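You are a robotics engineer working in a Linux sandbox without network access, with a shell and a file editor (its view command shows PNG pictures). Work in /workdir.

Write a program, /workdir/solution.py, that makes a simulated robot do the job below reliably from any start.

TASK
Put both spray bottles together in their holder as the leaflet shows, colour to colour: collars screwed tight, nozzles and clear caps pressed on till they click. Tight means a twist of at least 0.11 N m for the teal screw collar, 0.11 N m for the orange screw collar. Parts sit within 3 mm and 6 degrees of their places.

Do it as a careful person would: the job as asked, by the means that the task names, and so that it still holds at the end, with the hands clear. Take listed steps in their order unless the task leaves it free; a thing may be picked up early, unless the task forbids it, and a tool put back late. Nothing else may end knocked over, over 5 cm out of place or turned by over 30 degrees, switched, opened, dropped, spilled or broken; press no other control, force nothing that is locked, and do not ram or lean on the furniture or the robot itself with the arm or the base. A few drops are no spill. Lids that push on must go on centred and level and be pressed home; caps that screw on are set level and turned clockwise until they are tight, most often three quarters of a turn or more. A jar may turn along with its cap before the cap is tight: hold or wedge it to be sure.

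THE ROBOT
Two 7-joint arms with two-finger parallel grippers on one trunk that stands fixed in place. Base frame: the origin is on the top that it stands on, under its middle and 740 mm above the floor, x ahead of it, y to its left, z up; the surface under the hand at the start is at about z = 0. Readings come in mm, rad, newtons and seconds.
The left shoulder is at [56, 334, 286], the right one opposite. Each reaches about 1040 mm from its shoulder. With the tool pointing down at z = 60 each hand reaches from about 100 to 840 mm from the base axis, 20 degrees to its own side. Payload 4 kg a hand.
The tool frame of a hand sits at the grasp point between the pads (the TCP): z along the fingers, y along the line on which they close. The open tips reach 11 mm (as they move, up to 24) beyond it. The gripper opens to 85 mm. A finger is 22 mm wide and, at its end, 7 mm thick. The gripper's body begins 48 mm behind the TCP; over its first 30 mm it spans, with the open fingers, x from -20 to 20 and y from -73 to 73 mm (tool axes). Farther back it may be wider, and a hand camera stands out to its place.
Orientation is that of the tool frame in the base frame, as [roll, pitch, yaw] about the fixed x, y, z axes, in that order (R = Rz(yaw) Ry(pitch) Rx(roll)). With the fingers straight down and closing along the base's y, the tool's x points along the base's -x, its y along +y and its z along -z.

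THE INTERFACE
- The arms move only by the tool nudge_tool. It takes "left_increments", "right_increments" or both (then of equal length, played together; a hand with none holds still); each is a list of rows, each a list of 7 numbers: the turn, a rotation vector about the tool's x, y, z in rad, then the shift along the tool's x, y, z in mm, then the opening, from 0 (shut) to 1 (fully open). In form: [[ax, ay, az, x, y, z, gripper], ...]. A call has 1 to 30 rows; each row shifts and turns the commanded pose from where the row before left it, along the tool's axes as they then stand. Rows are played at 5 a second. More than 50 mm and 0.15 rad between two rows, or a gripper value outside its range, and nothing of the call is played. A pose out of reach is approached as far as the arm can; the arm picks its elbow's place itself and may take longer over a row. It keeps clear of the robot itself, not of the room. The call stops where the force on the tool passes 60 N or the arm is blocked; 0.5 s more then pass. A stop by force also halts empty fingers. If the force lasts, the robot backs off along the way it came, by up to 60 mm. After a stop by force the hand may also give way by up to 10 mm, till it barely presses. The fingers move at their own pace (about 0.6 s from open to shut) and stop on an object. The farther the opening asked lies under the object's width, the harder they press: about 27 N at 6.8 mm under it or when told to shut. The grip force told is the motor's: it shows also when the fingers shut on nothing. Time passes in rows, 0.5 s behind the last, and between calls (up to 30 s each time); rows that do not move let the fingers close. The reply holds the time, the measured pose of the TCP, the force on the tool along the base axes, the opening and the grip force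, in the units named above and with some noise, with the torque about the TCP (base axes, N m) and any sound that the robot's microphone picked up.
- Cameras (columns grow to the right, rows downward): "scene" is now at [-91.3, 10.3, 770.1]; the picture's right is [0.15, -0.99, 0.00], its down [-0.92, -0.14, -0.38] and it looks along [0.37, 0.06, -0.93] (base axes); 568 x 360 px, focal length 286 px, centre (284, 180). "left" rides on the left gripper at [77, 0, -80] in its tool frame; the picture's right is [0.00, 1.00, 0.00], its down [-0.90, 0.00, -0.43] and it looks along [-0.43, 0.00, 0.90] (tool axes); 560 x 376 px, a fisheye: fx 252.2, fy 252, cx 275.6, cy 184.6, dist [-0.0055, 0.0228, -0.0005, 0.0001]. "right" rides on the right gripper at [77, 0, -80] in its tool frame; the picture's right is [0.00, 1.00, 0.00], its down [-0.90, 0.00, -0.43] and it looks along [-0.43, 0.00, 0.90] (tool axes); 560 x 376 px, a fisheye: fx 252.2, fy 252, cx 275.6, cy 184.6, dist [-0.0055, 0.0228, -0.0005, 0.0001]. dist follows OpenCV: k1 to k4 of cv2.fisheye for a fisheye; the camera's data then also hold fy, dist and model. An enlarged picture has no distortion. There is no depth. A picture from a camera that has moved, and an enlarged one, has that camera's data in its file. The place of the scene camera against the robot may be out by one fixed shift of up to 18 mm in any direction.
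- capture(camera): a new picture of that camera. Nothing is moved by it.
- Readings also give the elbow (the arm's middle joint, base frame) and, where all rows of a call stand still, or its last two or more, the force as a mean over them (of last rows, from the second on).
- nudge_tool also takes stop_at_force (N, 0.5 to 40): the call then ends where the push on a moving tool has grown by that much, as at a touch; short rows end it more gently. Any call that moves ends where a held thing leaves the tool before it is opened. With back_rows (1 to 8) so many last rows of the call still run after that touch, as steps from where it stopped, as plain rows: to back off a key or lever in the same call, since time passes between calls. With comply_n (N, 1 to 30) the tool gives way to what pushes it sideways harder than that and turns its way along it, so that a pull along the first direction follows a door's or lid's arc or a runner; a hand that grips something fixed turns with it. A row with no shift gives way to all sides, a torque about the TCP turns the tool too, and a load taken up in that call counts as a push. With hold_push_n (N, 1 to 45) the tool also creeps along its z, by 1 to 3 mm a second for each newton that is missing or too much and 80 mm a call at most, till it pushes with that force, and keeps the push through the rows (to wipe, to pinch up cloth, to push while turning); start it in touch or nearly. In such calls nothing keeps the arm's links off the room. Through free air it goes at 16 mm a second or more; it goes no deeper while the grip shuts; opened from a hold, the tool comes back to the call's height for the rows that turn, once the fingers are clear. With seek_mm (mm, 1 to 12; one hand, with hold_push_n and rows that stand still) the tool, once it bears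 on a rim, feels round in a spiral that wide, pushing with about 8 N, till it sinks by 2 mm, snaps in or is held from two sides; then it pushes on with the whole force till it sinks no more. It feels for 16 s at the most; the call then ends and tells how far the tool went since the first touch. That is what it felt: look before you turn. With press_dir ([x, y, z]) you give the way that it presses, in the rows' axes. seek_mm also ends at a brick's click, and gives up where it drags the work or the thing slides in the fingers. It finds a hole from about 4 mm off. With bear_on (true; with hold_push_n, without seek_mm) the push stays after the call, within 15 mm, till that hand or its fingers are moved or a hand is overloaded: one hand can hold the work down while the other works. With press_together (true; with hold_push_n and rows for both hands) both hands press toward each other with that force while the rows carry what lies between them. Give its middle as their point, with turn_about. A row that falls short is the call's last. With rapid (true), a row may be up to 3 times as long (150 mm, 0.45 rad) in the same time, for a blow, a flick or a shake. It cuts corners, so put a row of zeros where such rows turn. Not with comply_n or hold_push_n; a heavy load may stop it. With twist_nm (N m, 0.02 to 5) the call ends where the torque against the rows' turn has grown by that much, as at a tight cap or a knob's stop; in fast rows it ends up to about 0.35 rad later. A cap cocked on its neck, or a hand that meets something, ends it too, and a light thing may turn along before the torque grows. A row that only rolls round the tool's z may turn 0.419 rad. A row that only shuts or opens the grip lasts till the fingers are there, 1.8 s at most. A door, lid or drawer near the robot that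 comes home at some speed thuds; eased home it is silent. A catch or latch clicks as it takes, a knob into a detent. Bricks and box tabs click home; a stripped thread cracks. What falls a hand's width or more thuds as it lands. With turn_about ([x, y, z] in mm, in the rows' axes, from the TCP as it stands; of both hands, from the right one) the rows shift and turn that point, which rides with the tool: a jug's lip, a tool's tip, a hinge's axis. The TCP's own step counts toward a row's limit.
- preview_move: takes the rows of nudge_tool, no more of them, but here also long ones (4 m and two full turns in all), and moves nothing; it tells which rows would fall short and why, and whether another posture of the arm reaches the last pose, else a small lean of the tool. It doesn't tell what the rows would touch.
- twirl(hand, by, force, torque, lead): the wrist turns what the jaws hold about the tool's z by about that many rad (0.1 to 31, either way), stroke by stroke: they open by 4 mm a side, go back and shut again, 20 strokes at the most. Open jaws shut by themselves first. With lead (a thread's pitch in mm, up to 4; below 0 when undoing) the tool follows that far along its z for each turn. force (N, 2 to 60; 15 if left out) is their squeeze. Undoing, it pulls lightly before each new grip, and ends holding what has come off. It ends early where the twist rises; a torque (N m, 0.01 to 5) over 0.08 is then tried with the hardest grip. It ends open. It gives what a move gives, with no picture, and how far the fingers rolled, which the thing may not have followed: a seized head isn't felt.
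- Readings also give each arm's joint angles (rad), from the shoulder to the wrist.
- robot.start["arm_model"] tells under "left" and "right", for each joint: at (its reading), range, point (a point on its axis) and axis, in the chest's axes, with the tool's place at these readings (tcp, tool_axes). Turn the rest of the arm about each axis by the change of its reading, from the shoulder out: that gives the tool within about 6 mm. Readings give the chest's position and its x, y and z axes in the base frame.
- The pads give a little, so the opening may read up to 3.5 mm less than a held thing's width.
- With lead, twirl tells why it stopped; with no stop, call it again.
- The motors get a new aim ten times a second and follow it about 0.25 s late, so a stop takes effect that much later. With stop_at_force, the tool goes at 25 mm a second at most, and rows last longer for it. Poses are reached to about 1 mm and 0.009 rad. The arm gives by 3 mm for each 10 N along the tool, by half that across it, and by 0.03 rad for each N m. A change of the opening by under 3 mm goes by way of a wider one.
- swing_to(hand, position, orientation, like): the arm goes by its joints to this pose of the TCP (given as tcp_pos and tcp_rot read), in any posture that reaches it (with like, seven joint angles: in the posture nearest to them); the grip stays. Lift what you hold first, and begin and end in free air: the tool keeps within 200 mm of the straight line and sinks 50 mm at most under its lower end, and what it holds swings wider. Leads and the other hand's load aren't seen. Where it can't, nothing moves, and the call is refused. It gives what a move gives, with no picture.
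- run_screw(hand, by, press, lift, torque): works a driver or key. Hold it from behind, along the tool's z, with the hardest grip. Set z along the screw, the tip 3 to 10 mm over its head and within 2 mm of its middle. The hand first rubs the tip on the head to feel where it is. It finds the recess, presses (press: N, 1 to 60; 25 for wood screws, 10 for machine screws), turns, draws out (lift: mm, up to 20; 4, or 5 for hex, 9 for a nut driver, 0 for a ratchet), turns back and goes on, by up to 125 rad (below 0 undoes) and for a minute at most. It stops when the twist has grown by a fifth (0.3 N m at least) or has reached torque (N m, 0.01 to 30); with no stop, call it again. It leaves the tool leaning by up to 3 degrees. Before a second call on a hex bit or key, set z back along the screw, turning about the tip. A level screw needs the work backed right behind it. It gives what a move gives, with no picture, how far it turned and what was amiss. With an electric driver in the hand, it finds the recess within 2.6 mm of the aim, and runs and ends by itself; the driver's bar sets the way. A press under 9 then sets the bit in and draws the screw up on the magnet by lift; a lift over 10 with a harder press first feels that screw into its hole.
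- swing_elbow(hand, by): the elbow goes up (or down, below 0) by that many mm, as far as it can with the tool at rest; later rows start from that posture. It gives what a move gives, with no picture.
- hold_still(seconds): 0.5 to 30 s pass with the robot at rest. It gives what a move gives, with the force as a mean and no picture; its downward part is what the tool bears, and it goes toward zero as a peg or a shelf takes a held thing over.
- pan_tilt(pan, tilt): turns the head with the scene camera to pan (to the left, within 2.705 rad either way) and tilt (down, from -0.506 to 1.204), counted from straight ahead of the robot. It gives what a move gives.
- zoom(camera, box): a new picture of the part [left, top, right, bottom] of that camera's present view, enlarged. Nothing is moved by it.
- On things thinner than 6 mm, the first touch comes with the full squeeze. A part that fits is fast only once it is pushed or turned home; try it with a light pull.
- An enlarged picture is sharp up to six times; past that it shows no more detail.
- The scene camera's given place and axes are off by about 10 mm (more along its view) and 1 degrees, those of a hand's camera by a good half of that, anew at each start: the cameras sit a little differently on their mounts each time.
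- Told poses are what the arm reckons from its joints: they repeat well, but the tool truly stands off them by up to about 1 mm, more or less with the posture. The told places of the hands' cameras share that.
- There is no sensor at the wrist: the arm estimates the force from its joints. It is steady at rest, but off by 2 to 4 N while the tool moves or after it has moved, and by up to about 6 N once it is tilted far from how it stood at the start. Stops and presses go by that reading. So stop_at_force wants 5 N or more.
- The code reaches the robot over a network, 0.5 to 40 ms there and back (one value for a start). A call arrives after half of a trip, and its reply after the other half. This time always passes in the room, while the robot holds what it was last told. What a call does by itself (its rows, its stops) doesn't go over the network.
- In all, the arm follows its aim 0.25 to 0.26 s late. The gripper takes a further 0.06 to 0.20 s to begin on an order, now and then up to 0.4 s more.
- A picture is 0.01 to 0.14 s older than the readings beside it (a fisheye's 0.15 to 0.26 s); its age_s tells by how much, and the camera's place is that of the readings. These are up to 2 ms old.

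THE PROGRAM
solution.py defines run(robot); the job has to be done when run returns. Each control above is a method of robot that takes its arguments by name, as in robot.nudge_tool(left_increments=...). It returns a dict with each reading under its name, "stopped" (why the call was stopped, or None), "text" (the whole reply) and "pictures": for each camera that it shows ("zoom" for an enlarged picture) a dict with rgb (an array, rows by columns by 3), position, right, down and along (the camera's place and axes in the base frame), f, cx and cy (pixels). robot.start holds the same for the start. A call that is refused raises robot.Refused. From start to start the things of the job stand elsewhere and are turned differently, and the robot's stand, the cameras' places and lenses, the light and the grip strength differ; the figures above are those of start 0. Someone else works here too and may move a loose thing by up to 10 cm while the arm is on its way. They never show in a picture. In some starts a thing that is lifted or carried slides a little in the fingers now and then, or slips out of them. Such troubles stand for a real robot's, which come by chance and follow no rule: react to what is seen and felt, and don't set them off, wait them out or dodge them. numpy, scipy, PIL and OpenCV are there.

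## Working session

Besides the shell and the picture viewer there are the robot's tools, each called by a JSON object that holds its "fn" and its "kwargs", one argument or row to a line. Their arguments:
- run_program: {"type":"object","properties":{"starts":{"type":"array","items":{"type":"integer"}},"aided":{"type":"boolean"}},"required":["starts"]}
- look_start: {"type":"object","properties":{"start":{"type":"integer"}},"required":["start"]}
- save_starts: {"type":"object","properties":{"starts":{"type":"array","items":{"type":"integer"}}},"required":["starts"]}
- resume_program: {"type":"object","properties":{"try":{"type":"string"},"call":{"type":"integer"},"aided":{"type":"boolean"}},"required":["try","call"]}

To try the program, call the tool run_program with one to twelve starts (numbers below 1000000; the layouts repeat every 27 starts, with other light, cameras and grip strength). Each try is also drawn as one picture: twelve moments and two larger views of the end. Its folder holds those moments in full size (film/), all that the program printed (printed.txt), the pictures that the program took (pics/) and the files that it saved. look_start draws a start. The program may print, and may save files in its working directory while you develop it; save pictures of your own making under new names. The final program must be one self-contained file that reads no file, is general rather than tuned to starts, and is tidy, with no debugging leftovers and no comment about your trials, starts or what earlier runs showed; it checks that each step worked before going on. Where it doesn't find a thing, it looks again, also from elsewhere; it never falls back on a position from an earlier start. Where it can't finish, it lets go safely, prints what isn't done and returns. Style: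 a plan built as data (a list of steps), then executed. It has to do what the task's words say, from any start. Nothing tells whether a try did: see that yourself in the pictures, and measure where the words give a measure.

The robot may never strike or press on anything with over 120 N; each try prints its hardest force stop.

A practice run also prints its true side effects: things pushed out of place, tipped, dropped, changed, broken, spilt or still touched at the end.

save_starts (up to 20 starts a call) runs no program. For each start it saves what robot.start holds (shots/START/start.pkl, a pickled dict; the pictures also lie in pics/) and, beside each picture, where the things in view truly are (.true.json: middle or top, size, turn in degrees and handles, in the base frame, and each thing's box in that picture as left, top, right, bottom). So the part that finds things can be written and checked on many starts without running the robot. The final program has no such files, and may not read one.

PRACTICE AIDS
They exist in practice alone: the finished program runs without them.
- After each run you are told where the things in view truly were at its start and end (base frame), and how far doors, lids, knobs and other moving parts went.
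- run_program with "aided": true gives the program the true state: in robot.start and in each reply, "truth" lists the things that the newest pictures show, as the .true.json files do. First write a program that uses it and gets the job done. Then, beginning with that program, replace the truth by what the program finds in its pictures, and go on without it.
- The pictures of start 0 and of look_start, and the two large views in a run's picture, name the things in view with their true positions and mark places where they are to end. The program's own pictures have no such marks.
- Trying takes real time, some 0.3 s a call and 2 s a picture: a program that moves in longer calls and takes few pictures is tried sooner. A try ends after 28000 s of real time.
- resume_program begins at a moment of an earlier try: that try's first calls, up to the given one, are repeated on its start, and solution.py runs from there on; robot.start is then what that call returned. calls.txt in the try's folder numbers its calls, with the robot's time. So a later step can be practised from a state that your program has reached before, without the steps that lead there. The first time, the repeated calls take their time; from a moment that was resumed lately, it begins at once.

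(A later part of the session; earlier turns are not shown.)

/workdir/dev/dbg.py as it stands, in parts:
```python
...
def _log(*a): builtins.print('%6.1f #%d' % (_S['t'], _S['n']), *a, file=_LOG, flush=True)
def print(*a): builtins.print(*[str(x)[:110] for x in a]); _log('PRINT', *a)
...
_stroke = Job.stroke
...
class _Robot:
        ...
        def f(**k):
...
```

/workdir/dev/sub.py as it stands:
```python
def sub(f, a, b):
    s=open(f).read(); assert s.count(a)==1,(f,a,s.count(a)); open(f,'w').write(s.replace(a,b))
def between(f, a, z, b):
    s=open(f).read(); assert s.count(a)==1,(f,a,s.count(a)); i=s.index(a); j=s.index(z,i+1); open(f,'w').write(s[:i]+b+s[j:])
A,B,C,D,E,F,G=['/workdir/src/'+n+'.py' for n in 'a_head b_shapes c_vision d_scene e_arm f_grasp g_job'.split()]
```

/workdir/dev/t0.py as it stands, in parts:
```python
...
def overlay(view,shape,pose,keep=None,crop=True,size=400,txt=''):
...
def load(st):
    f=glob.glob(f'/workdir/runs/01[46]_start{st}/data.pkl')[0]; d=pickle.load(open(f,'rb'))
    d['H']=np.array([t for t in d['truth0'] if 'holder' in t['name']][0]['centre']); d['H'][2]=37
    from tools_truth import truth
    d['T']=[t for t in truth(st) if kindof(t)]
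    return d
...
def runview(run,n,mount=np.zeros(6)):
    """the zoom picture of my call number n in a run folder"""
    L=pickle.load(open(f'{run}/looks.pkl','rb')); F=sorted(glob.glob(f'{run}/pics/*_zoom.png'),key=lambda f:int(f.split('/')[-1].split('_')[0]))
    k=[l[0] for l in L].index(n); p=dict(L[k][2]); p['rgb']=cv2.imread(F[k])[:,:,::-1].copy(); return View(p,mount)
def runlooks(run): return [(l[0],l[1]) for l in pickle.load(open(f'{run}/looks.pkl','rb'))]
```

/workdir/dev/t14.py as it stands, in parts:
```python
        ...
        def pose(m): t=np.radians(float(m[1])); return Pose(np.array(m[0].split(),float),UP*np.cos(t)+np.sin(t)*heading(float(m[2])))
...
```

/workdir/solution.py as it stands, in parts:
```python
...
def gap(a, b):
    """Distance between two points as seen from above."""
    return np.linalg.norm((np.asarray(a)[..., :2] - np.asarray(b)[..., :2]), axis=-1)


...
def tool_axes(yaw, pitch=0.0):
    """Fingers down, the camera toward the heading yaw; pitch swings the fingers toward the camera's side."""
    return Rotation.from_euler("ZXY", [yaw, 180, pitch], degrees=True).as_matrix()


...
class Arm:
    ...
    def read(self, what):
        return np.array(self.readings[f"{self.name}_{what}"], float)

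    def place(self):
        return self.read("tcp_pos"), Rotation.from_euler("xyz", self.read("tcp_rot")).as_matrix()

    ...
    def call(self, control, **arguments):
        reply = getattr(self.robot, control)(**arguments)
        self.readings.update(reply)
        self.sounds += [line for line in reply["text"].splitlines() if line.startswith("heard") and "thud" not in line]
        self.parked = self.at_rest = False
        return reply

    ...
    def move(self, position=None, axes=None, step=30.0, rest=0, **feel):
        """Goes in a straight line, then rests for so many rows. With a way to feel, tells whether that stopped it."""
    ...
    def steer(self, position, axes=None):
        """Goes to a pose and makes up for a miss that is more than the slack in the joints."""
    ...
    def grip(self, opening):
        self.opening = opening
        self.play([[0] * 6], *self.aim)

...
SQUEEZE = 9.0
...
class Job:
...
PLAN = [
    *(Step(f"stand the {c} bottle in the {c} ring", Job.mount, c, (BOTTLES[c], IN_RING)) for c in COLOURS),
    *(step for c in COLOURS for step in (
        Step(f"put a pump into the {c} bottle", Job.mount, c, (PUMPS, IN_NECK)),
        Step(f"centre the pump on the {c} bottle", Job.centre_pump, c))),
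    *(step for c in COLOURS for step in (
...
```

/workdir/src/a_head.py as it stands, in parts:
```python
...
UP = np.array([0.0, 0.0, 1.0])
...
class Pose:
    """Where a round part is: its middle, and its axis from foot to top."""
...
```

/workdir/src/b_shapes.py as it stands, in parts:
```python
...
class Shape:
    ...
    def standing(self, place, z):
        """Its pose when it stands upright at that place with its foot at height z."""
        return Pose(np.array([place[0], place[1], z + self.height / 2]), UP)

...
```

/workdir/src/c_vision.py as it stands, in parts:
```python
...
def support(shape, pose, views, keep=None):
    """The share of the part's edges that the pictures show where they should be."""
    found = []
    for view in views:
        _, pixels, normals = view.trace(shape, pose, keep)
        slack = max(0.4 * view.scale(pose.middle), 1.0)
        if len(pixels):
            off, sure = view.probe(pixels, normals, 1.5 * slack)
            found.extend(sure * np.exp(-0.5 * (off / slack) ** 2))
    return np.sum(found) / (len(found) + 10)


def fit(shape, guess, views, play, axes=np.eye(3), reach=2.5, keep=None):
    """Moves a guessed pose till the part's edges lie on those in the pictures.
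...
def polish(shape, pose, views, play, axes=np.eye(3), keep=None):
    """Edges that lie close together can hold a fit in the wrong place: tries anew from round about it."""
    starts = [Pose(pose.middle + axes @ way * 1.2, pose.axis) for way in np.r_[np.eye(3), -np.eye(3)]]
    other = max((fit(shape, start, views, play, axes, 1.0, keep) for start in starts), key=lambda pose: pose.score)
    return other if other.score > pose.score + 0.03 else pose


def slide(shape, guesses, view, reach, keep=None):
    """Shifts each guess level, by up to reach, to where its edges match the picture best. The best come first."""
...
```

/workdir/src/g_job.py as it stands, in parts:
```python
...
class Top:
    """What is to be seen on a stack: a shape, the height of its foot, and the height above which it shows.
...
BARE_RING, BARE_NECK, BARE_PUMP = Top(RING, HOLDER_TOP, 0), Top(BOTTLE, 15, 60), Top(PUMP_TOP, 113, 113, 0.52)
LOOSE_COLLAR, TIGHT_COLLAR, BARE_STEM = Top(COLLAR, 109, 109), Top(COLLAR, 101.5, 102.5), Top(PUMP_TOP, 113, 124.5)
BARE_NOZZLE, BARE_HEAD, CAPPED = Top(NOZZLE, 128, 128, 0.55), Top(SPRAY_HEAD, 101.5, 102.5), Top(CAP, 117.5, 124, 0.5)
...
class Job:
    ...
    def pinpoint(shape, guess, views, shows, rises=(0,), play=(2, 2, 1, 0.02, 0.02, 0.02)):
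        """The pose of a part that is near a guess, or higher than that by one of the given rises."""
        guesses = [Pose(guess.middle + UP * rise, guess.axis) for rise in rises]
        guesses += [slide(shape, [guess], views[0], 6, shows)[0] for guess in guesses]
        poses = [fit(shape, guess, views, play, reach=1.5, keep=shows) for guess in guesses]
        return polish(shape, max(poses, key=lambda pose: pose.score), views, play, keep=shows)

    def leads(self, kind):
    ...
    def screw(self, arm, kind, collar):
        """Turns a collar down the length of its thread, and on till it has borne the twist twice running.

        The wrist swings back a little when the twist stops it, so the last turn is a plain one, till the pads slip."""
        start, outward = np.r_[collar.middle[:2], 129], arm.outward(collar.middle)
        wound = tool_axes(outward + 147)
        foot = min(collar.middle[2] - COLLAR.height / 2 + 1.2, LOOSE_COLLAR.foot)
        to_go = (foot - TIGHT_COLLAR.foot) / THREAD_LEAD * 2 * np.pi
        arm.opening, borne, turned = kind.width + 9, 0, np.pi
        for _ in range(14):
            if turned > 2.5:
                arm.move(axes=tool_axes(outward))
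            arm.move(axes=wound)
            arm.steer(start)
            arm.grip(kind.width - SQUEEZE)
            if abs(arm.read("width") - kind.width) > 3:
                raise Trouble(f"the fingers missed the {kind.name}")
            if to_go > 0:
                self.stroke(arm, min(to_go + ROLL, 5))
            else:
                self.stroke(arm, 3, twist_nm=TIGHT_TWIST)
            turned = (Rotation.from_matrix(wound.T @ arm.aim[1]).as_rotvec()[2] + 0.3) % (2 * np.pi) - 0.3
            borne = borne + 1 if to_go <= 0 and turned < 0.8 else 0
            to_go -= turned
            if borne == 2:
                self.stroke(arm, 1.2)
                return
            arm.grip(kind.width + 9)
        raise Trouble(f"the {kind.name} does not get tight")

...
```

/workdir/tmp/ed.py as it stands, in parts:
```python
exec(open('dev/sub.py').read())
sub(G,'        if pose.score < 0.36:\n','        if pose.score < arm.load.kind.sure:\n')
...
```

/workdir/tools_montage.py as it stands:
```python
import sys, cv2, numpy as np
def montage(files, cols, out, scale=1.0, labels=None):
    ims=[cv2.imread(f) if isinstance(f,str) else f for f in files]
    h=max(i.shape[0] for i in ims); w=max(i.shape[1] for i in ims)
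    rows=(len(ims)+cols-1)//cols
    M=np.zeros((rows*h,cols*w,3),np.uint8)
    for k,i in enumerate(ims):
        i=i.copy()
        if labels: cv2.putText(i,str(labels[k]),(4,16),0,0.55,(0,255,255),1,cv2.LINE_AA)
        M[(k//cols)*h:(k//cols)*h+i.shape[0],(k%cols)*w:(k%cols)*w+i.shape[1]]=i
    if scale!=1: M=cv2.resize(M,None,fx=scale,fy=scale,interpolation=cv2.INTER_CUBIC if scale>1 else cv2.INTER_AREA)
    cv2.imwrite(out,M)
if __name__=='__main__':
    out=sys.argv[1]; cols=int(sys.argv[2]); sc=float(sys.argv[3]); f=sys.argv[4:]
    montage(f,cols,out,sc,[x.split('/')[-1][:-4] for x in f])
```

```bash
cd /workdir; cat build.sh; cat > dev/exp_twist.py <<'E'

PLAN[:] = [s for s in PLAN if s.colour == 'teal'][:5]
Job.stroke = staticmethod(_stroke)
_screw = Job.screw
def _yaws(arm):
    arm.robot.capture(camera=arm.name)
    T = _S['last']; p = arm.place()[0]
    near = lambda w: min((t for t in T if w in t['name'] and 'holder' not in t['name'] and 'leaflet' not in t['name']), key=lambda t: gap(t['centre'], p), default=None)
    c, b = near('collar'), near('bottle')
    return 'collar %s bottle %s' % (c and c['yaw'], b and b['yaw'])
def _tq(job): return ' '.join('%s T%s g%s' % (a.name, a.read('wrist_torque'), a.read('grip_force')) for a in job.arms)
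def _scr(self, arm, kind, collar):
    _screw(self, arm, kind, collar)
    _log('X end', _yaws(arm), _tq(self))
    start, outward = np.r_[collar.middle[:2], 129], arm.outward(collar.middle)
    wound = tool_axes(outward + 147)
    def again(shut):
        arm.grip(kind.width + 9); arm.move(axes=tool_axes(outward)); arm.move(axes=wound); arm.steer(start)
        if shut is not None: arm.grip(shut)
    for shut in (None, kind.width - SQUEEZE, 0.0):
        again(shut)
        _log('X shut', shut, _yaws(arm), _tq(self))
        for k in range(4):
            _stroke(arm, 0.66); a = _tq(self)
            arm.call('hold_still', seconds=1)
            _log('X  plain', a, '| still', _tq(self), _yaws(arm))
        arm.grip(kind.width + 9); _log('X  opened', _tq(self))
        for nm in (0.06, 0.1, 0.13, 0.16, 0.2, 0.25, 0.32):
            if shut == 0.0: break
            again(shut)
            _stroke(arm, 3, twist_nm=nm)
            turned = (Rotation.from_matrix(wound.T @ arm.aim[1]).as_rotvec()[2] + 0.3) % (2 * np.pi) - 0.3
            _log('X  twist', shut, nm, 'turned %.2f' % turned, _tq(self))
    for tq in (0.13, 0.2, 0.3):
        again(None)
        r = arm.call('twirl', hand=arm.name, by=2.0, force=60, torque=tq, lead=2.8); arm.aim = arm.place()
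        _log('X twirl', tq, [l for l in r['text'].split('\n') if not l.startswith(('left_', 'right_', 'chest', 'head'))], _yaws(arm))
Job.screw = _scr
E
./build.sh dev/dbg.py dev/exp_twist.py; tail -3 solution.py
```

```text
#!/bin/bash
cd /workdir; cat src/[a-y]_*.py "$@" > solution.py; python3 -m pyflakes solution.py 2>/dev/null; python3 -c "import ast;ast.parse(open('/workdir/solution.py').read())"; wc -l solution.py
1757 solution.py
        r = arm.call('twirl', hand=arm.name, by=2.0, force=60, torque=tq, lead=2.8); arm.aim = arm.place()
        _log('X twirl', tq, [l for l in r['text'].split('\n') if not l.startswith(('left_', 'right_', 'chest', 'head'))], _yaws(arm))
Job.screw = _scr
```

{"fn": "run_program", "kwargs": {
  "starts": [136,150],
  "aided": true
}}

```text
start 136: the program ran to its end; ended at 664 s after 430 calls; force stops 0; side effects: none; picture: runs/049_start136/film.png
truly, at the start (base frame, mm): teal spray bottle middle [449.0, -336.0, 58.0], turned -27.0 degrees; pump with dip tube middle [365.0, -305.0, 68.0], turned -90.0 degrees; orange spray bottle middle [335.0, -184.0, 58.0], turned 92.0 degrees; pump with dip tube middle [365.0, 195.0, 68.0], turned -90.0 degrees; teal screw collar middle [403.0, 4.0, 20.0], turned 177.0 degrees; black spray nozzle middle [301.0, -227.0, 16.0], turned 59.0 degrees; clear dust cap middle [227.0, -56.0, 24.0], turned -25.0 degrees; orange screw collar middle [397.0, -80.0, 20.0], turned -46.0 degrees; black spray nozzle middle [226.0, 253.0, 16.0], turned 50.0 degrees; clear dust cap middle [380.0, 291.0, 24.0], turned -134.0 degrees; bottle holder middle [290.0, -55.0, 23.0], turned -90.0 degrees; spray project board middle [365.0, -55.0, 51.0], turned -90.0 degrees; spray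 bottle leaflet middle [656.0, 5.0, 133.0], turned -85.0 degrees
truly, at the end (base frame, mm): teal spray bottle middle [290.0, -8.0, 64.0], turned 52.0 degrees; pump with dip tube middle [365.0, -305.0, 68.0], turned -90.0 degrees; orange spray bottle middle [335.0, -184.0, 58.0], turned 92.0 degrees; pump with dip tube middle [290.0, -8.0, 80.0], turned -93.0 degrees; teal screw collar middle [290.0, -8.0, 112.0], turned -36.0 degrees; black spray nozzle middle [301.0, -227.0, 16.0], turned 59.0 degrees; clear dust cap middle [227.0, -56.0, 24.0], turned -25.0 degrees; orange screw collar middle [397.0, -80.0, 20.0], turned -46.0 degrees; black spray nozzle middle [226.0, 253.0, 16.0], turned 50.0 degrees; clear dust cap middle [380.0, 291.0, 24.0], turned -134.0 degrees; teal tea towel middle [307.0, 457.0, 9.0], its own corners [[204.0, 579.0, 1.0], [216.0, 335.0, 1.0], [396.0, 332.0, 2.0], [406.0, 577.0, 1.0]], 53% lying open
Both spray bottles are put together.

start 150: the program ran to its end; ended at 653 s after 419 calls; force stops 0; side effects: none; picture: runs/049_start150/film.png
truly, at the start (base frame, mm): teal spray bottle middle [175.0, -11.0, 58.0], turned 1.0 degrees; pump with dip tube middle [315.0, -255.0, 68.0], turned -90.0 degrees; orange spray bottle middle [349.0, 170.0, 58.0], turned -131.0 degrees; pump with dip tube middle [315.0, 245.0, 68.0], turned -90.0 degrees; teal screw collar middle [307.0, -69.0, 20.0], turned -125.0 degrees; black spray nozzle middle [276.0, -337.0, 16.0], turned -53.0 degrees; clear dust cap middle [206.0, -360.0, 24.0], turned 124.0 degrees; orange screw collar middle [311.0, -197.0, 20.0], turned 37.0 degrees; black spray nozzle middle [130.0, -48.0, 7.0], turned 114.0 degrees; clear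 dust cap middle [346.0, 317.0, 24.0], turned 82.0 degrees; spray project board middle [315.0, -5.0, 51.0], turned -90.0 degrees; bottle holder middle [240.0, -5.0, 23.0], turned -90.0 degrees; spray bottle leaflet middle [588.0, -47.0, 133.0], turned -90.0 degrees
truly, at the end (base frame, mm): teal spray bottle middle [239.0, 40.0, 64.0], turned 26.0 degrees; pump with dip tube middle [315.0, -255.0, 68.0], turned -90.0 degrees; orange spray bottle middle [349.0, 170.0, 58.0], turned -131.0 degrees; pump with dip tube middle [239.0, 41.0, 80.0], turned -97.0 degrees; teal screw collar middle [239.0, 40.0, 112.0], turned -17.0 degrees; black spray nozzle middle [276.0, -337.0, 16.0], turned -53.0 degrees; clear dust cap middle [206.0, -360.0, 24.0], turned 124.0 degrees; orange screw collar middle [311.0, -197.0, 20.0], turned 37.0 degrees; black spray nozzle middle [130.0, -48.0, 7.0], turned 114.0 degrees; clear dust cap middle [346.0, 317.0, 24.0], turned 82.0 degrees; teal tea towel middle [256.0, 507.0, 9.0], its own corners [[154.0, 629.0, 1.0], [166.0, 385.0, 1.0], [346.0, 382.0, 2.0], [356.0, 627.0, 1.0]], 53% lying open
Both spray bottles are put together.
```

```bash
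cd /workdir; for r in 049_start136 049_start150; do grep -e " X " -e STEP -e END -e twist_nm runs/$r/log.txt | grep -v "^.*right \[.*twist_nm" | sed 's/  */ /g' | cut -c1-330; done
```

```text
 0.0 #0 === STEP find the holder and the parts real 0
 75.7 #50 === STEP stand the teal bottle in the teal ring real 122
 142.9 #86 === STEP put a pump into the teal bottle real 218
 198.2 #124 === STEP centre the pump on the teal bottle real 303
 214.3 #138 === STEP set the teal collar on the teal bottle real 328
 262.2 #174 === STEP screw the teal collar tight real 413
 370.6 #241 X end collar -33.0 bottle 55.0 left T[ 0.2 -0.17 -0.06] g16.0 right T[-0.13 0.08 -0.01] g19.3
 378.3 #247 X shut None collar -33.0 bottle 56.0 left T[ 0.36 -0.1 -0.17] g15.6 right T[-0.06 -0.15 -0.02] g0.0
 381.1 #250 X plain left T[ 0.44 -0.09 -0.23] g15.0 right T[ 0.15 -0.04 -0.08] g0.0 | still left T[ 0.49 -0.13 -0.18] g15.6 right T[ 0.11 -0.1 -0.06] g0.1 collar -33.0 bottle 56.0
 383.8 #253 X plain left T[ 0.33 0. -0.21] g15.6 right T[ 0.15 0.12 -0.15] g0.0 | still left T[ 0.33 -0.02 -0.16] g14.9 right T[ 0.13 0.05 -0.17] g0.0 collar -33.0 bottle 56.0
 386.5 #256 X plain left T[ 0.34 -0.01 -0.21] g15.7 right T[ 0.22 -0.18 -0.22] g0.1 | still left T[ 0.3 0.01 -0.15] g15.2 right T[ 0.14 -0.24 -0.21] g0.1 collar -33.0 bottle 56.0
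 389.2 #259 X plain left T[ 0.39 0.01 -0.23] g15.5 right T[-0.08 0.05 0.04] g0.0 | still left T[ 0.34 0.04 -0.18] g15.1 right T[0.01 0.16 0.01] g0.0 collar -33.0 bottle 56.0
 390.0 #260 X opened left T[ 0.33 0.07 -0.22] g15.6 right T[-0.02 0.18 0.02] g0.0
 399.4 #266 X twist None 0.06 turned 3.00 left T[ 0.21 0.12 -0.27] g15.4 right T[-0.09 -0.36 -0.11] g0.0
 409.0 #272 X twist None 0.1 turned 3.00 left T[ 0.24 0.06 -0.18] g15.3 right T[ 0.07 0.02 -0.11] g0.1
 418.7 #278 X twist None 0.13 turned 3.00 left T[ 0.13 0.01 -0.18] g15.6 right T[-0.33 0.1 -0.17] g0.1
 428.3 #284 X twist None 0.16 turned 3.00 left T[-0.09 0.16 -0.02] g15.1 right T[-0.04 0.02 -0.05] g0.1
 437.9 #290 X twist None 0.2 turned 3.00 left T[ 0.11 0.01 -0.14] g15.3 right T[-0.03 0.06 -0.01] g0.0
 447.5 #296 X twist None 0.25 turned 3.00 left T[ 0.2 -0.02 -0.22] g15.6 right T[-0.09 -0.17 -0.1 ] g0.1
 458.9 #304 X twist None 0.32 turned 3.00 left T[ 0.13 -0.08 0.04] g15.4 right T[ 0.09 -0.1 -0.07] g0.0
 466.4 #311 X shut 18.8 collar -33.0 bottle 56.0 left T[ 0.21 0.13 -0.17] g15.3 right T[ 0.02 -0.01 -0.19] g16.5
 469.1 #314 X plain left T[ 0.26 -0.07 -0.11] g15.8 right T[-0.06 -0.24 -0.11] g15.1 | still left T[ 0.15 0.14 -0.14] g16.0 right T[-0.14 -0.26 -0.15] g19.4 collar -33.0 bottle 56.0
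 471.8 #317 X plain left T[ 0.06 0.15 -0.28] g14.9 right T[-0.06 -0.13 0.19] g19.9 | still left T[ 0.18 0.1 -0.26] g15.6 right T[-0.01 -0.17 0.12] g20.0 collar -34.0 bottle 54.0
 474.5 #320 X plain left T[ 0.21 0.06 -0.27] g15.1 right T[0.17 0.13 0.21] g19.9 | still left T[ 0.22 0.03 -0.41] g15.1 right T[0.18 0.06 0.19] g19.5 collar -34.0 bottle 55.0
 477.2 #323 X plain left T[ 0.06 0.06 -0.19] g15.7 right T[ 0.1 0.33 -0.2 ] g19.7 | still left T[ 0.17 0.15 -0.34] g15.8 right T[ 0.15 0.26 -0.19] g20.0 collar -34.0 bottle 55.0
 478.7 #324 X opened left T[ 0.16 0.02 -0.25] g15.2 right T[ 0.14 0.33 -0.26] g0.1
 487.1 #331 X twist 18.8 0.06 turned 0.23 left T[ 0.24 0.18 -0.26] g14.9 right T[ 0.12 -0.03 -0.18] g19.9
 500.3 #340 X twist 18.8 0.1 turned 0.08 left T[ 0.24 -0.14 -0.06] g15.4 right T[ 0.25 -0.16 -0.03] g16.3
 512.7 #347 X twist 18.8 0.13 turned 0.75 left T[ 0.19 -0.05 0.26] g15.7 right T[-0.28 -0.12 -0.06] g16.0
 524.0 #354 X twist 18.8 0.16 turned 0.93 left T[ 0.43 -0.06 -0.03] g15.8 right T[ 0.07 -0.18 0.01] g16.7
 535.2 #361 X twist 18.8 0.2 turned 0.31 left T[0.21 0.04 0.11] g15.3 right T[-0.11 -0.25 -0.16] g19.8
 548.6 #368 X twist 18.8 0.25 turned 1.31 left T[ 0.05 0.05 -0.02] g15.7 right T[ 0.06 -0.29 -0.16] g19.5
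 561.6 #375 X twist 18.8 0.32 turned 3.00 left T[ 0.23 0.02 -0.39] g15.9 right T[ 0.1 -0.15 0.04] g16.3
 569.5 #382 X shut 0.0 collar -36.0 bottle 53.0 left T[ 0.29 0.23 -0.12] g15.9 right T[-0.2 -0.12 -0.01] g20.3
 572.2 #385 X plain left T[ 0.38 0.03 -0.29] g15.4 right T[ 0.26 -0.15 -0.07] g20.5 | still left T[ 0.3 0.05 -0.22] g15.8 right T[ 0.28 -0.18 -0.12] g19.9 collar -36.0 bottle 53.0
 574.9 #388 X plain left T[ 0.22 -0.03 -0.31] g15.9 right T[ 0.14 -0.08 0.22] g19.6 | still left T[ 0.15 0.13 -0.46] g14.8 right T[ 0.14 -0.07 0.23] g19.9 collar -37.0 bottle 52.0
 577.6 #391 X plain left T[-0.03 0.17 -0.19] g15.5 right T[-0.13 -0.18 0.21] g19.8 | still left T[ 0.08 0.13 -0.27] g15.6 right T[-0.13 -0.22 0.14] g19.5 collar -37.0 bottle 52.0
 580.4 #394 X plain left T[ 0.14 0.07 -0.17] g15.3 right T[ 0.03 -0.2 0.14] g19.6 | still left T[ 0.24 0.06 -0.18] g15.9 right T[-0.01 -0.14 0.07] g19.5 collar -37.0 bottle 52.0
 581.5 #395 X opened left T[ 0.1 0.09 -0.02] g15.7 right T[-0.08 -0.05 -0.02] g0.1
 600.6 #402 X twirl 0.13 ['time_s: 600.6', 'fingers rolled: 0.157', 'strokes: 2', 'stopped: the twist at the wrist rose to the torque asked for'] collar -34.0 bottle 54.0
 623.4 #409 X twirl 0.2 ['time_s: 623.4', 'fingers rolled: 0.035', 'strokes: 2', 'stopped: the twist at the wrist rose to the torque asked for'] collar -36.0 bottle 53.0
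 642.0 #416 X twirl 0.3 ['time_s: 642.0', 'fingers rolled: 2.007', 'strokes: 2'] collar -36.0 bottle 52.0
 658.6 #429 === STEP clear the hands real 2217
 663.8 #430 END real 2227
 0.0 #0 === STEP find the holder and the parts real 0
 74.3 #50 === STEP stand the teal bottle in the teal ring real 127
 138.0 #86 === STEP put a pump into the teal bottle real 221
 193.1 #123 === STEP centre the pump on the teal bottle real 302
 209.3 #137 === STEP set the teal collar on the teal bottle real 325
 265.1 #177 === STEP screw the teal collar tight real 420
 357.2 #232 X end collar -15.0 bottle 28.0 left T[-0.5 -0.03 -0.19] g32.3 right T[0.18 0.13 0.26] g34.7
 365.0 #238 X shut None collar -15.0 bottle 28.0 left T[-0.77 0. 0.05] g32.0 right T[0.13 0.22 0.07] g0.1
 367.6 #241 X plain left T[-0.81 0.01 0.05] g31.6 right T[0.2 0.25 0.08] g0.0 | still left T[-0.82 0.01 0.04] g31.9 right T[0.11 0.24 0.07] g0.0 collar -15.0 bottle 28.0
 370.2 #244 X plain left T[-0.85 0.02 0.03] g32.6 right T[0.08 0.09 0.09] g0.2 | still left T[-0.85 0.02 0.03] g31.8 right T[0.1 0.11 0.13] g0.0 collar -15.0 bottle 28.0
 372.8 #247 X plain left T[-0.83 0.02 0.02] g32.0 right T[0.12 0.07 0.04] g0.1 | still left T[-0.79 0.01 0.03] g31.8 right T[0.03 0.17 0.07] g0.0 collar -15.0 bottle 28.0
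 375.4 #250 X plain left T[-0.82 0.03 0.05] g32.1 right T[0.15 0.2 0.07] g0.2 | still left T[-0.82 0.02 0.05] g32.1 right T[0.13 0.23 0.07] g0.1 collar -15.0 bottle 28.0
 376.1 #251 X opened left T[-0.82 0.01 0.06] g31.3 right T[0.08 0.22 0.09] g0.0
 384.6 #257 X twist None 0.06 turned 1.72 left T[-0.87 0.04 -0.03] g31.7 right T[0.05 0.12 0.04] g0.1
 395.0 #263 X twist None 0.1 turned 3.00 left T[-0.94 -0.02 0.1 ] g31.3 right T[0.03 0.13 0.05] g0.0
 404.4 #269 X twist None 0.13 turned 3.00 left T[-0.94 0. 0.14] g31.9 right T[0.23 0.2 0.03] g0.0
 415.4 #277 X twist None 0.16 turned 3.00 left T[-0.96 0.06 0.13] g32.5 right T[ 0.18 0.42 -0.01] g0.0
 424.8 #283 X twist None 0.2 turned 3.00 left T[-0.81 0.07 0.06] g32.0 right T[ 0.12 0.07 -0.08] g0.0
 434.7 #289 X twist None 0.25 turned 3.00 left T[-0.79 0.18 -0.09] g31.7 right T[-0.13 0.48 0.05] g0.1
 444.1 #295 X twist None 0.32 turned 3.00 left T[-0.77 0.22 -0.08] g31.9 right T[-0.03 0.23 -0.03] g0.0
 451.8 #302 X shut 18.8 collar -15.0 bottle 29.0 left T[-0.67 0.34 -0.05] g31.7 right T[-0.02 0.32 -0.04] g34.7
 454.4 #305 X plain left T[-0.7 0.51 -0.59] g31.8 right T[0.25 0.29 0.59] g35.1 | still left T[-0.8 0.55 -0.58] g31.5 right T[0.28 0.37 0.55] g34.3 collar -16.0 bottle 27.0
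 457.1 #308 X plain left T[-0.85 0.42 -0.44] g32.2 right T[0.12 0.13 0.4 ] g34.3 | still left T[-0.8 0.44 -0.4 ] g31.8 right T[0.19 0.09 0.37] g34.4 collar -16.0 bottle 28.0
 459.7 #311 X plain left T[-0.95 0.41 -0.14] g32.0 right T[-0.01 0.06 0.22] g34.7 | still left T[-0.95 0.38 0.12] g31.3 right T[0.04 0.09 0.01] g34.4 collar -15.0 bottle 28.0
 462.3 #314 X plain left T[-0.83 0.37 -0.01] g31.5 right T[0.03 0.42 0.2 ] g34.7 | still left T[-0.76 0.53 -0.02] g31.7 right T[0.09 0.32 0.12] g34.4 collar -15.0 bottle 28.0
 463.7 #315 X opened left T[-0.75 0.3 0.14] g31.4 right T[0.08 0.29 0.02] g0.0
 471.5 #322 X twist 18.8 0.06 turned 0.02 left T[-0.78 0.44 0.21] g31.5 right T[ 0.07 0.19 -0.02] g28.7
 483.6 #329 X twist 18.8 0.1 turned 0.02 left T[-0.64 0.33 -0.07] g31.4 right T[-0.01 0.53 -0.02] g34.8
 495.2 #336 X twist 18.8 0.13 turned 0.06 left T[-0.53 0.36 -0.04] g31.8 right T[0.05 0.3 0.06] g30.1
 507.8 #343 X twist 18.8 0.16 turned 0.20 left T[-0.82 0.22 -0.11] g32.3 right T[0.12 0.25 0.03] g34.9
 519.5 #350 X twist 18.8 0.2 turned 0.22 left T[-0.54 0.12 0.1 ] g31.4 right T[0.17 0.17 0.03] g34.3
 531.4 #357 X twist 18.8 0.25 turned 0.20 left T[-0.69 0.45 0.18] g31.3 right T[ 0.35 0.08 -0.05] g34.6
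 543.6 #364 X twist 18.8 0.32 turned 0.64 left T[-0.59 0.23 0.34] g31.9 right T[-0.03 0.26 -0.11] g33.9
 553.5 #371 X shut 0.0 collar -17.0 bottle 26.0 left T[-0.46 0.36 0.21] g31.3 right T[ 0.27 0.33 -0.01] g35.1
 556.1 #374 X plain left T[-0.36 0.31 -0.37] g31.7 right T[-0.05 0.17 0.56] g34.8 | still left T[-0.4 0.27 -0.32] g32.0 right T[-0.06 0.21 0.54] g34.5 collar -18.0 bottle 25.0
 558.7 #377 X plain left T[-0.33 0.27 -0.34] g31.5 right T[0.05 0.14 0.34] g34.7 | still left T[-0.44 0.16 -0.06] g32.0 right T[0.06 0.13 0.17] g34.8 collar -18.0 bottle 25.0
 561.3 #380 X plain left T[-0.45 0.26 -0.14] g31.8 right T[-0.03 0.19 0.23] g34.9 | still left T[-0.46 0.37 -0.22] g31.5 right T[0.02 0.14 0.28] g34.8 collar -18.0 bottle 25.0
 563.9 #383 X plain left T[-0.58 0.3 0.19] g31.8 right T[0.05 0.14 0.12] g34.6 | still left T[-0.58 0.36 0.21] g31.5 right T[0.04 0.15 0.06] g34.5 collar -18.0 bottle 26.0
 565.0 #384 X opened left T[-0.53 0.44 0.03] g31.6 right T[0.01 0.14 0.02] g0.1
 583.6 #391 X twirl 0.13 ['time_s: 583.6', 'fingers rolled: 0.035', 'strokes: 2', 'stopped: the twist at the wrist rose to the torque asked for'] collar -17.0 bottle 26.0
 605.9 #398 X twirl 0.2 ['time_s: 605.9', 'fingers rolled: 0.035', 'strokes: 2', 'stopped: the twist at the wrist rose to the torque asked for'] collar -17.0 bottle 26.0
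 628.1 #405 X twirl 0.3 ['time_s: 628.1', 'fingers rolled: 0.035', 'strokes: 2', 'stopped: the twist at the wrist rose to the torque asked for'] collar -17.0 bottle 26.0
 648.7 #418 === STEP clear the hands real 2100
 653.2 #419 END real 2108
```

```bash
cd /workdir; grep -h "Top112.5" runs/04[78]*/log.txt | sed 's/Pose//; s/  */ /g' | awk '{print $0}' | sort -k9 -n | cut -c1-110 | tail -6; cat > dev/t20.py <<'E'
exec(open('/workdir/dev/t0.py').read())
import re
ims=[]
for run,col in (('048_start136','orange'),('048_start144','teal'),('048_start153','teal')):
    d='/workdir/runs/'+run; L=open(d+'/log.txt').read().split('\n')
    l=[l for l in L if 'Top112.5' in l and col in l][0]; n=int(re.search(r'#(\d+)',l).group(1)); arm=l.split()[3]
    st=pickle.load(open(sorted(glob.glob(d+'/state_*.pkl'),key=lambda f:int(f.split('_')[-1][:-4]))[2],'rb'))
    mount=st[2][arm=='right']; ring=st[3][col=='orange']
    ns=[k for k,c in runlooks(d) if k<=n][-2:]; views=[runview(d,k,mount) for k in ns]
    top=TIGHT_COLLAR; guess=top.shape.standing(ring,top.foot)
    r=Job.pinpoint(top.shape,guess,views,top.shows,(0,3,7),(2,2,3,.05,.05,.05)); print(run,l[:130],'\n  ->',r.middle,r.tilt,r.score)
    for rise in (-1.5,0,1.5,3):
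        q=Job.pinpoint(top.shape,guess,views,top.shows,(rise,),(2,2,3,.05,.05,.05)); print('   ',rise,q.middle,round(q.tilt,1),round(q.score,2))
    ims+=[overlay(v,top.shape,r,top.shows,txt=run) for v in views]
cv2.imwrite('/workdir/tmp/m.png',np.vstack([np.hstack(ims[::2]),np.hstack(ims[1::2])]))
E
python3 dev/t20.py
```

```text
 505.5 #329 look_at_stack left teal Top112.5 ([239.15 38.41 112.51] t0.1 h-112 s0.71) 
 694.8 #457 look_at_stack right orange Top112.5 ([289.27 50.96 112.7 ] t0.4 h57 s0.68) 
 581.9 #380 look_at_stack left teal Top112.5 ([291.06 41.25 113.11] t0.4 h150 s0.60) 
 509.0 #327 look_at_stack left teal Top112.5 ([288.91 90.2 113.3 ] t0.4 h-105 s0.55) 
 734.1 #470 look_at_stack right orange Top112.5 ([289.54 -98.29 114.47] t0.6 h-117 s0.53) 
 500.0 #326 look_at_stack left teal Top112.5 ([292.43 89.31 114.55] t0.8 h98 s0.57) Traceback (most recent call last):
  File "/workdir/dev/t20.py", line 10, in <module>
    top=TIGHT_COLLAR; guess=top.shape.standing(ring,top.foot)
                            ~~~~~~~~~~~~~~~~~~^^^^^^^^^^^^^^^
  File "/workdir/src/b_shapes.py", line 26, in standing
    return Pose(np.array([place[0], place[1], z + self.height / 2]), UP)
                                    ~~~~~^^^
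IndexError: index 1 is out of bounds for axis 0 with size 1
```

```bash
cd /workdir; sed -i "s/st\[2\]\[arm=='right'\]; ring=st\[3\]\[col=='orange'\]/st[2][int(arm=='right')]; ring=st[3][int(col=='orange')]/" dev/t20.py; python3 dev/t20.py
```

```text
048_start136  734.1 #470 look_at_stack  right orange Top112.5 Pose([289.54 -98.29 114.47] t0.6 h-117 s0.53)      
  -> [289.54 -98.29 114.47] 0.6148040128026715 0.5285936294956679
    -1.5 [289.52 -99.44 112.2 ] 0.1 0.68
    0 [289.54 -99.39 112.21] 0.5 0.68
    1.5 [289.51 -99.43 112.27] 0.1 0.68
    3 [289.54 -98.29 114.47] 0.6 0.53
048_start144  500.0 #326 look_at_stack  left teal Top112.5 Pose([292.43  89.31 114.55] t0.8 h98 s0.57)      
  -> [292.43  89.31 114.55] 0.8174469745734859 0.5729427456019496
    -1.5 [290.53  89.33 110.43] 1.4 0.56
    0 [292.17  89.27 112.11] 1.5 0.61
    1.5 [291.68  89.3  112.59] 0.2 0.6
    3 [292.43  89.31 114.55] 0.8 0.57
048_start153  509.0 #327 look_at_stack  left teal Top112.5 Pose([288.91  90.2  113.3 ] t0.4 h-105 s0.55)      
  -> [288.91  90.2  113.3 ] 0.39119745216330404 0.5477291257150991
    -1.5 [288.26  90.43 112.04] 0.6 0.69
    0 [288.32  90.37 112.08] 0.1 0.69
    1.5 [288.6   90.18 112.76] 0.8 0.64
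    3 [288.91  90.2  113.3 ] 0.4 0.55
```

View /workdir/tmp/m.png

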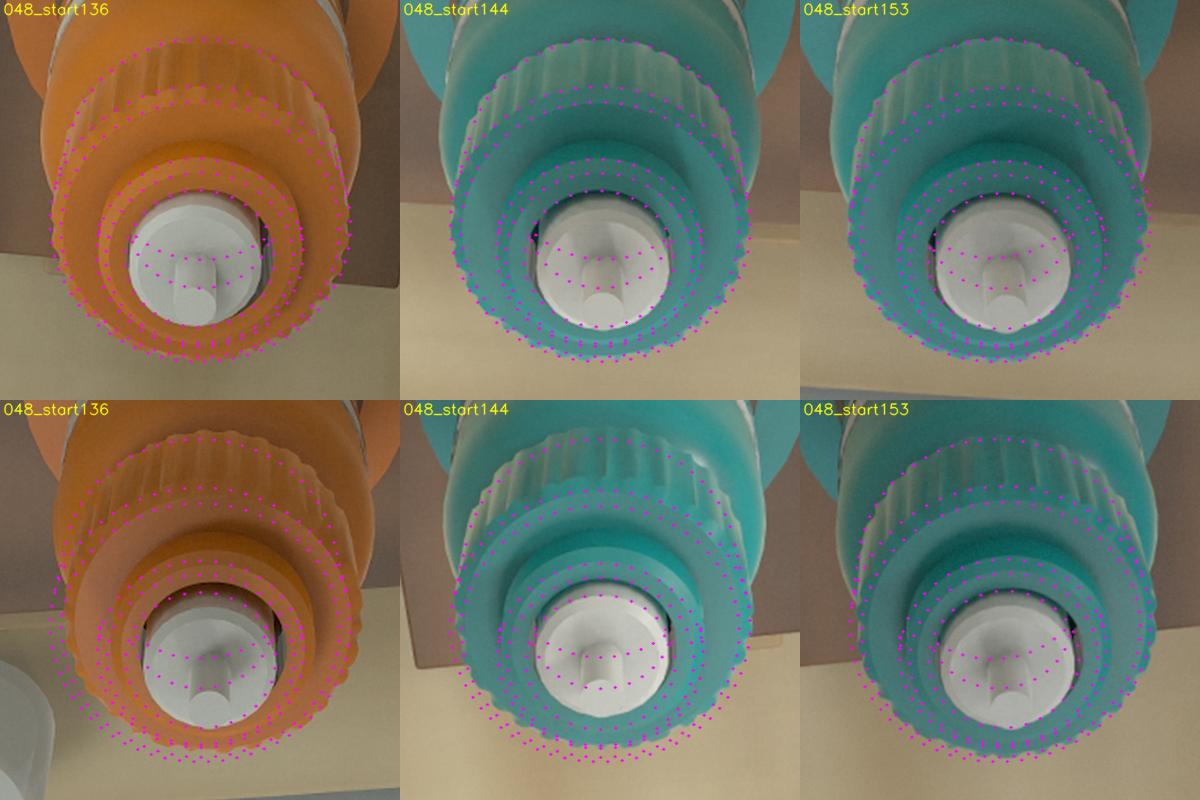

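```bash
cd /workdir; cp -r src src_047; python3 - <<'E'
exec(open('dev/sub.py').read())
sub(G,'''        guesses = [Pose(guess.middle + UP * rise, guess.axis) for rise in rises]
        guesses += [slide(shape, [guess], views[0], 6, shows)[0] for guess in guesses]
        poses = [fit(shape, guess, views, play, reach=1.5, keep=shows) for guess in guesses]
        return polish(shape, max(poses, key=lambda pose: pose.score), views, play, keep=shows)
''','''        found = []
        for rise in rises:
            raised = Pose(guess.middle + UP * rise, guess.axis)
            starts = raised, slide(shape, [raised], views[0], 6, shows)[0]
            poses = [fit(shape, start, views, play, reach=1.5, keep=shows) for start in starts]
            found.append(polish(shape, max(poses, key=lambda pose: pose.score), views, play, keep=shows))
        return max(found, key=lambda pose: pose.score)
''')
sub(G,"if to_go <= 0 and turned < 0.8 else 0","if to_go <= 0 and turned < 1.3 else 0")
E
cat > dev/t21.py <<'E'
import os; os.environ['OMP_NUM_THREADS']=os.environ['OPENBLAS_NUM_THREADS']='1'
exec(open('/workdir/dev/t0.py').read())
import re; cv2.setNumThreads(1)
TOPS={'Top64.0':BARE_NECK,'Top124.0':BARE_PUMP,'Top120.0':LOOSE_COLLAR,'Top112.5':TIGHT_COLLAR,'Top134.5':BARE_NOZZLE,'Top132.5':CAPPED}
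for d in sorted(glob.glob('/workdir/runs/'+sys.argv[1]+'*')):
    L=open(d+'/log.txt').read().split('\n')
    st=pickle.load(open(sorted(glob.glob(d+'/state_*.pkl'),key=lambda f:int(f.split('_')[-1][:-4]))[0],'rb'))
    looks=runlooks(d); step=''; retry=False; cnt=0
    for i,l in enumerate(L):
        if 'STEP' in l: step=l; retry=False; cnt=0
        if 'PRINT' in l: retry=True
        if 'inspect' in l: retry=False
        m=re.search(r'#(\d+) look_at_stack +(\w+) (\w+) (Top[\d.]+) Pose\(\[ *([-\d.]+) +([-\d.]+) +([-\d.]+) *\] t([\d.]+) h\S+ s([\d.]+)',l)
        if not m or m.group(4) not in TOPS or 'look_at_load' in L[i+1] or 'centre' in step: continue
        cnt+=1
        if cnt>4: continue
        n=int(m.group(1)); top=TOPS[m.group(4)]; mount=st[2][int(m.group(2)=='right')]; ring=st[3][int(m.group(3)=='orange')]
        views=[runview(d,k,mount) for k in [k for k,c in looks if k<=n][-2:]]
        rises=(0,-3.5,-7) if 'screw' in step and top is LOOSE_COLLAR else (0,3,7)
        t=time.time(); r=Job.pinpoint(top.shape,top.shape.standing(ring,top.foot),views,top.shows,rises,(2,2,3,.05,.05,.05))
        print(d[-8:],m.group(4),'retry' if retry else 'done',m.group(7),m.group(8),m.group(9),'%.2f %.1f %.2f %.1f'%(r.middle[2],r.tilt,r.score,time.time()-t),flush=True)
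E
(python3 dev/t21.py 047 > tmp/r47.txt 2>&1 & python3 dev/t21.py 048 > tmp/r48.txt 2>&1; wait); cat tmp/r47.txt tmp/r48.txt | python3 -c "
import sys,collections,numpy as np
D=collections.defaultdict(list)
for l in sys.stdin:
    w=l.split()
    try: D[w[1],w[2]].append([float(x) for x in w[3:]])
    except: print(l)
for k,v in sorted(D.items()):
    v=np.array(v); print(k,len(v),'old z',v[:,0].min(),v[:,0].max(),'t',v[:,1].max(),'s',v[:,2].min(),v[:,2].max(),'| new z',v[:,3].min(),v[:,3].max(),'t',v[:,4].max(),'s',v[:,5].min(),v[:,5].max(),'time',v[:,6].max())
"
```

```text
('Top112.5', 'done') 47 old z 111.25 114.55 t 0.9 s 0.53 0.72 | new z 111.25 112.72 t 1.5 s 0.61 0.72 time 1.0
('Top120.0', 'done') 93 old z 119.11 120.83 t 1.0 s 0.67 0.83 | new z 119.11 120.83 t 1.0 s 0.67 0.83 time 1.0
('Top120.0', 'retry') 8 old z 119.32 123.76 t 2.1 s 0.18 0.26 | new z 119.32 123.76 t 2.4 s 0.18 0.26 time 1.0
('Top124.0', 'done') 47 old z 122.89 124.23 t 0.8 s 0.67 0.84 | new z 122.9 124.23 t 0.8 s 0.68 0.84 time 0.6
('Top124.0', 'retry') 4 old z 123.63 124.49 t 1.1 s 0.37 0.4 | new z 123.63 124.49 t 1.1 s 0.37 0.4 time 0.6
('Top132.5', 'done') 48 old z 132.01 133.56 t 0.6 s 0.7 0.83 | new z 132.01 133.56 t 0.6 s 0.7 0.83 time 0.5
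('Top132.5', 'retry') 6 old z 131.7 140.24 t 2.6 s 0.19 0.29 | new z 131.37 139.92 t 1.3 s 0.19 0.29 time 0.5
('Top134.5', 'done') 47 old z 133.83 135.09 t 2.3 s 0.77 0.88 | new z 133.83 135.09 t 2.6 s 0.77 0.88 time 0.7
('Top134.5', 'retry') 8 old z 132.62 138.71 t 4.6 s 0.32 0.43 | new z 132.62 141.27 t 4.7 s 0.34 0.43 time 0.6
('Top64.0', 'done') 47 old z 62.79 64.11 t 0.5 s 0.72 0.81 | new z 62.79 64.11 t 0.5 s 0.72 0.81 time 0.6
('Top64.0', 'retry') 6 old z 64.57 70.07 t 24.5 s 0.06 0.23 | new z 61.91 67.67 t 0.8 s 0.06 0.15 time 0.6
```

```bash
cd /workdir; ./build.sh; grep -n -i -E "truth|debug|trial|start [0-9]|pickle|open\(|_log|TODO" solution.py; grep -n "#" solution.py | cut -c1-150; awk 'length>122' solution.py | wc -l; md5sum solution.py; cp solution.py final_050.py
```

```text
1625 solution.py
60:# ---------------------------------------------------------------- the parts
106:            if k >= len(self.rims):  # a soft corner shows only where it is the outline
168:# ---------------------------------------------------------------- pictures
436:# ---------------------------------------------------------------- the work place
607:# ---------------------------------------------------------------- the arms
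611:ROLL = 0.22  # rad for each row; in a faster roll the elbow swings out to help the wrist
861:# ---------------------------------------------------------------- choosing grasps
864:SET_DOWN, TO_LIE = 50.0, 150.0  # what it costs to set a part down first, and to leave it lying
925:    if kind is FALLEN_PUMPS:  # its thin tube may be taken askew, since the closing fingers swing it straight
1028:# ---------------------------------------------------------------- the job
1068:SPIRAL = np.array([np.sqrt(k) * heading(137.5 * k) * [0.7, 0.42, 0] for k in range(20)])  # in the tool's axes
1083:    # ---- getting about
1097:    # ---- looking
1301:    # ---- handling
1451:        if seat.clicks:  # lifting it off again might take the bottle along
1566:    # ---- when something has gone wrong
0
d3c098bbf3776a425876e941978bba92  solution.py
```

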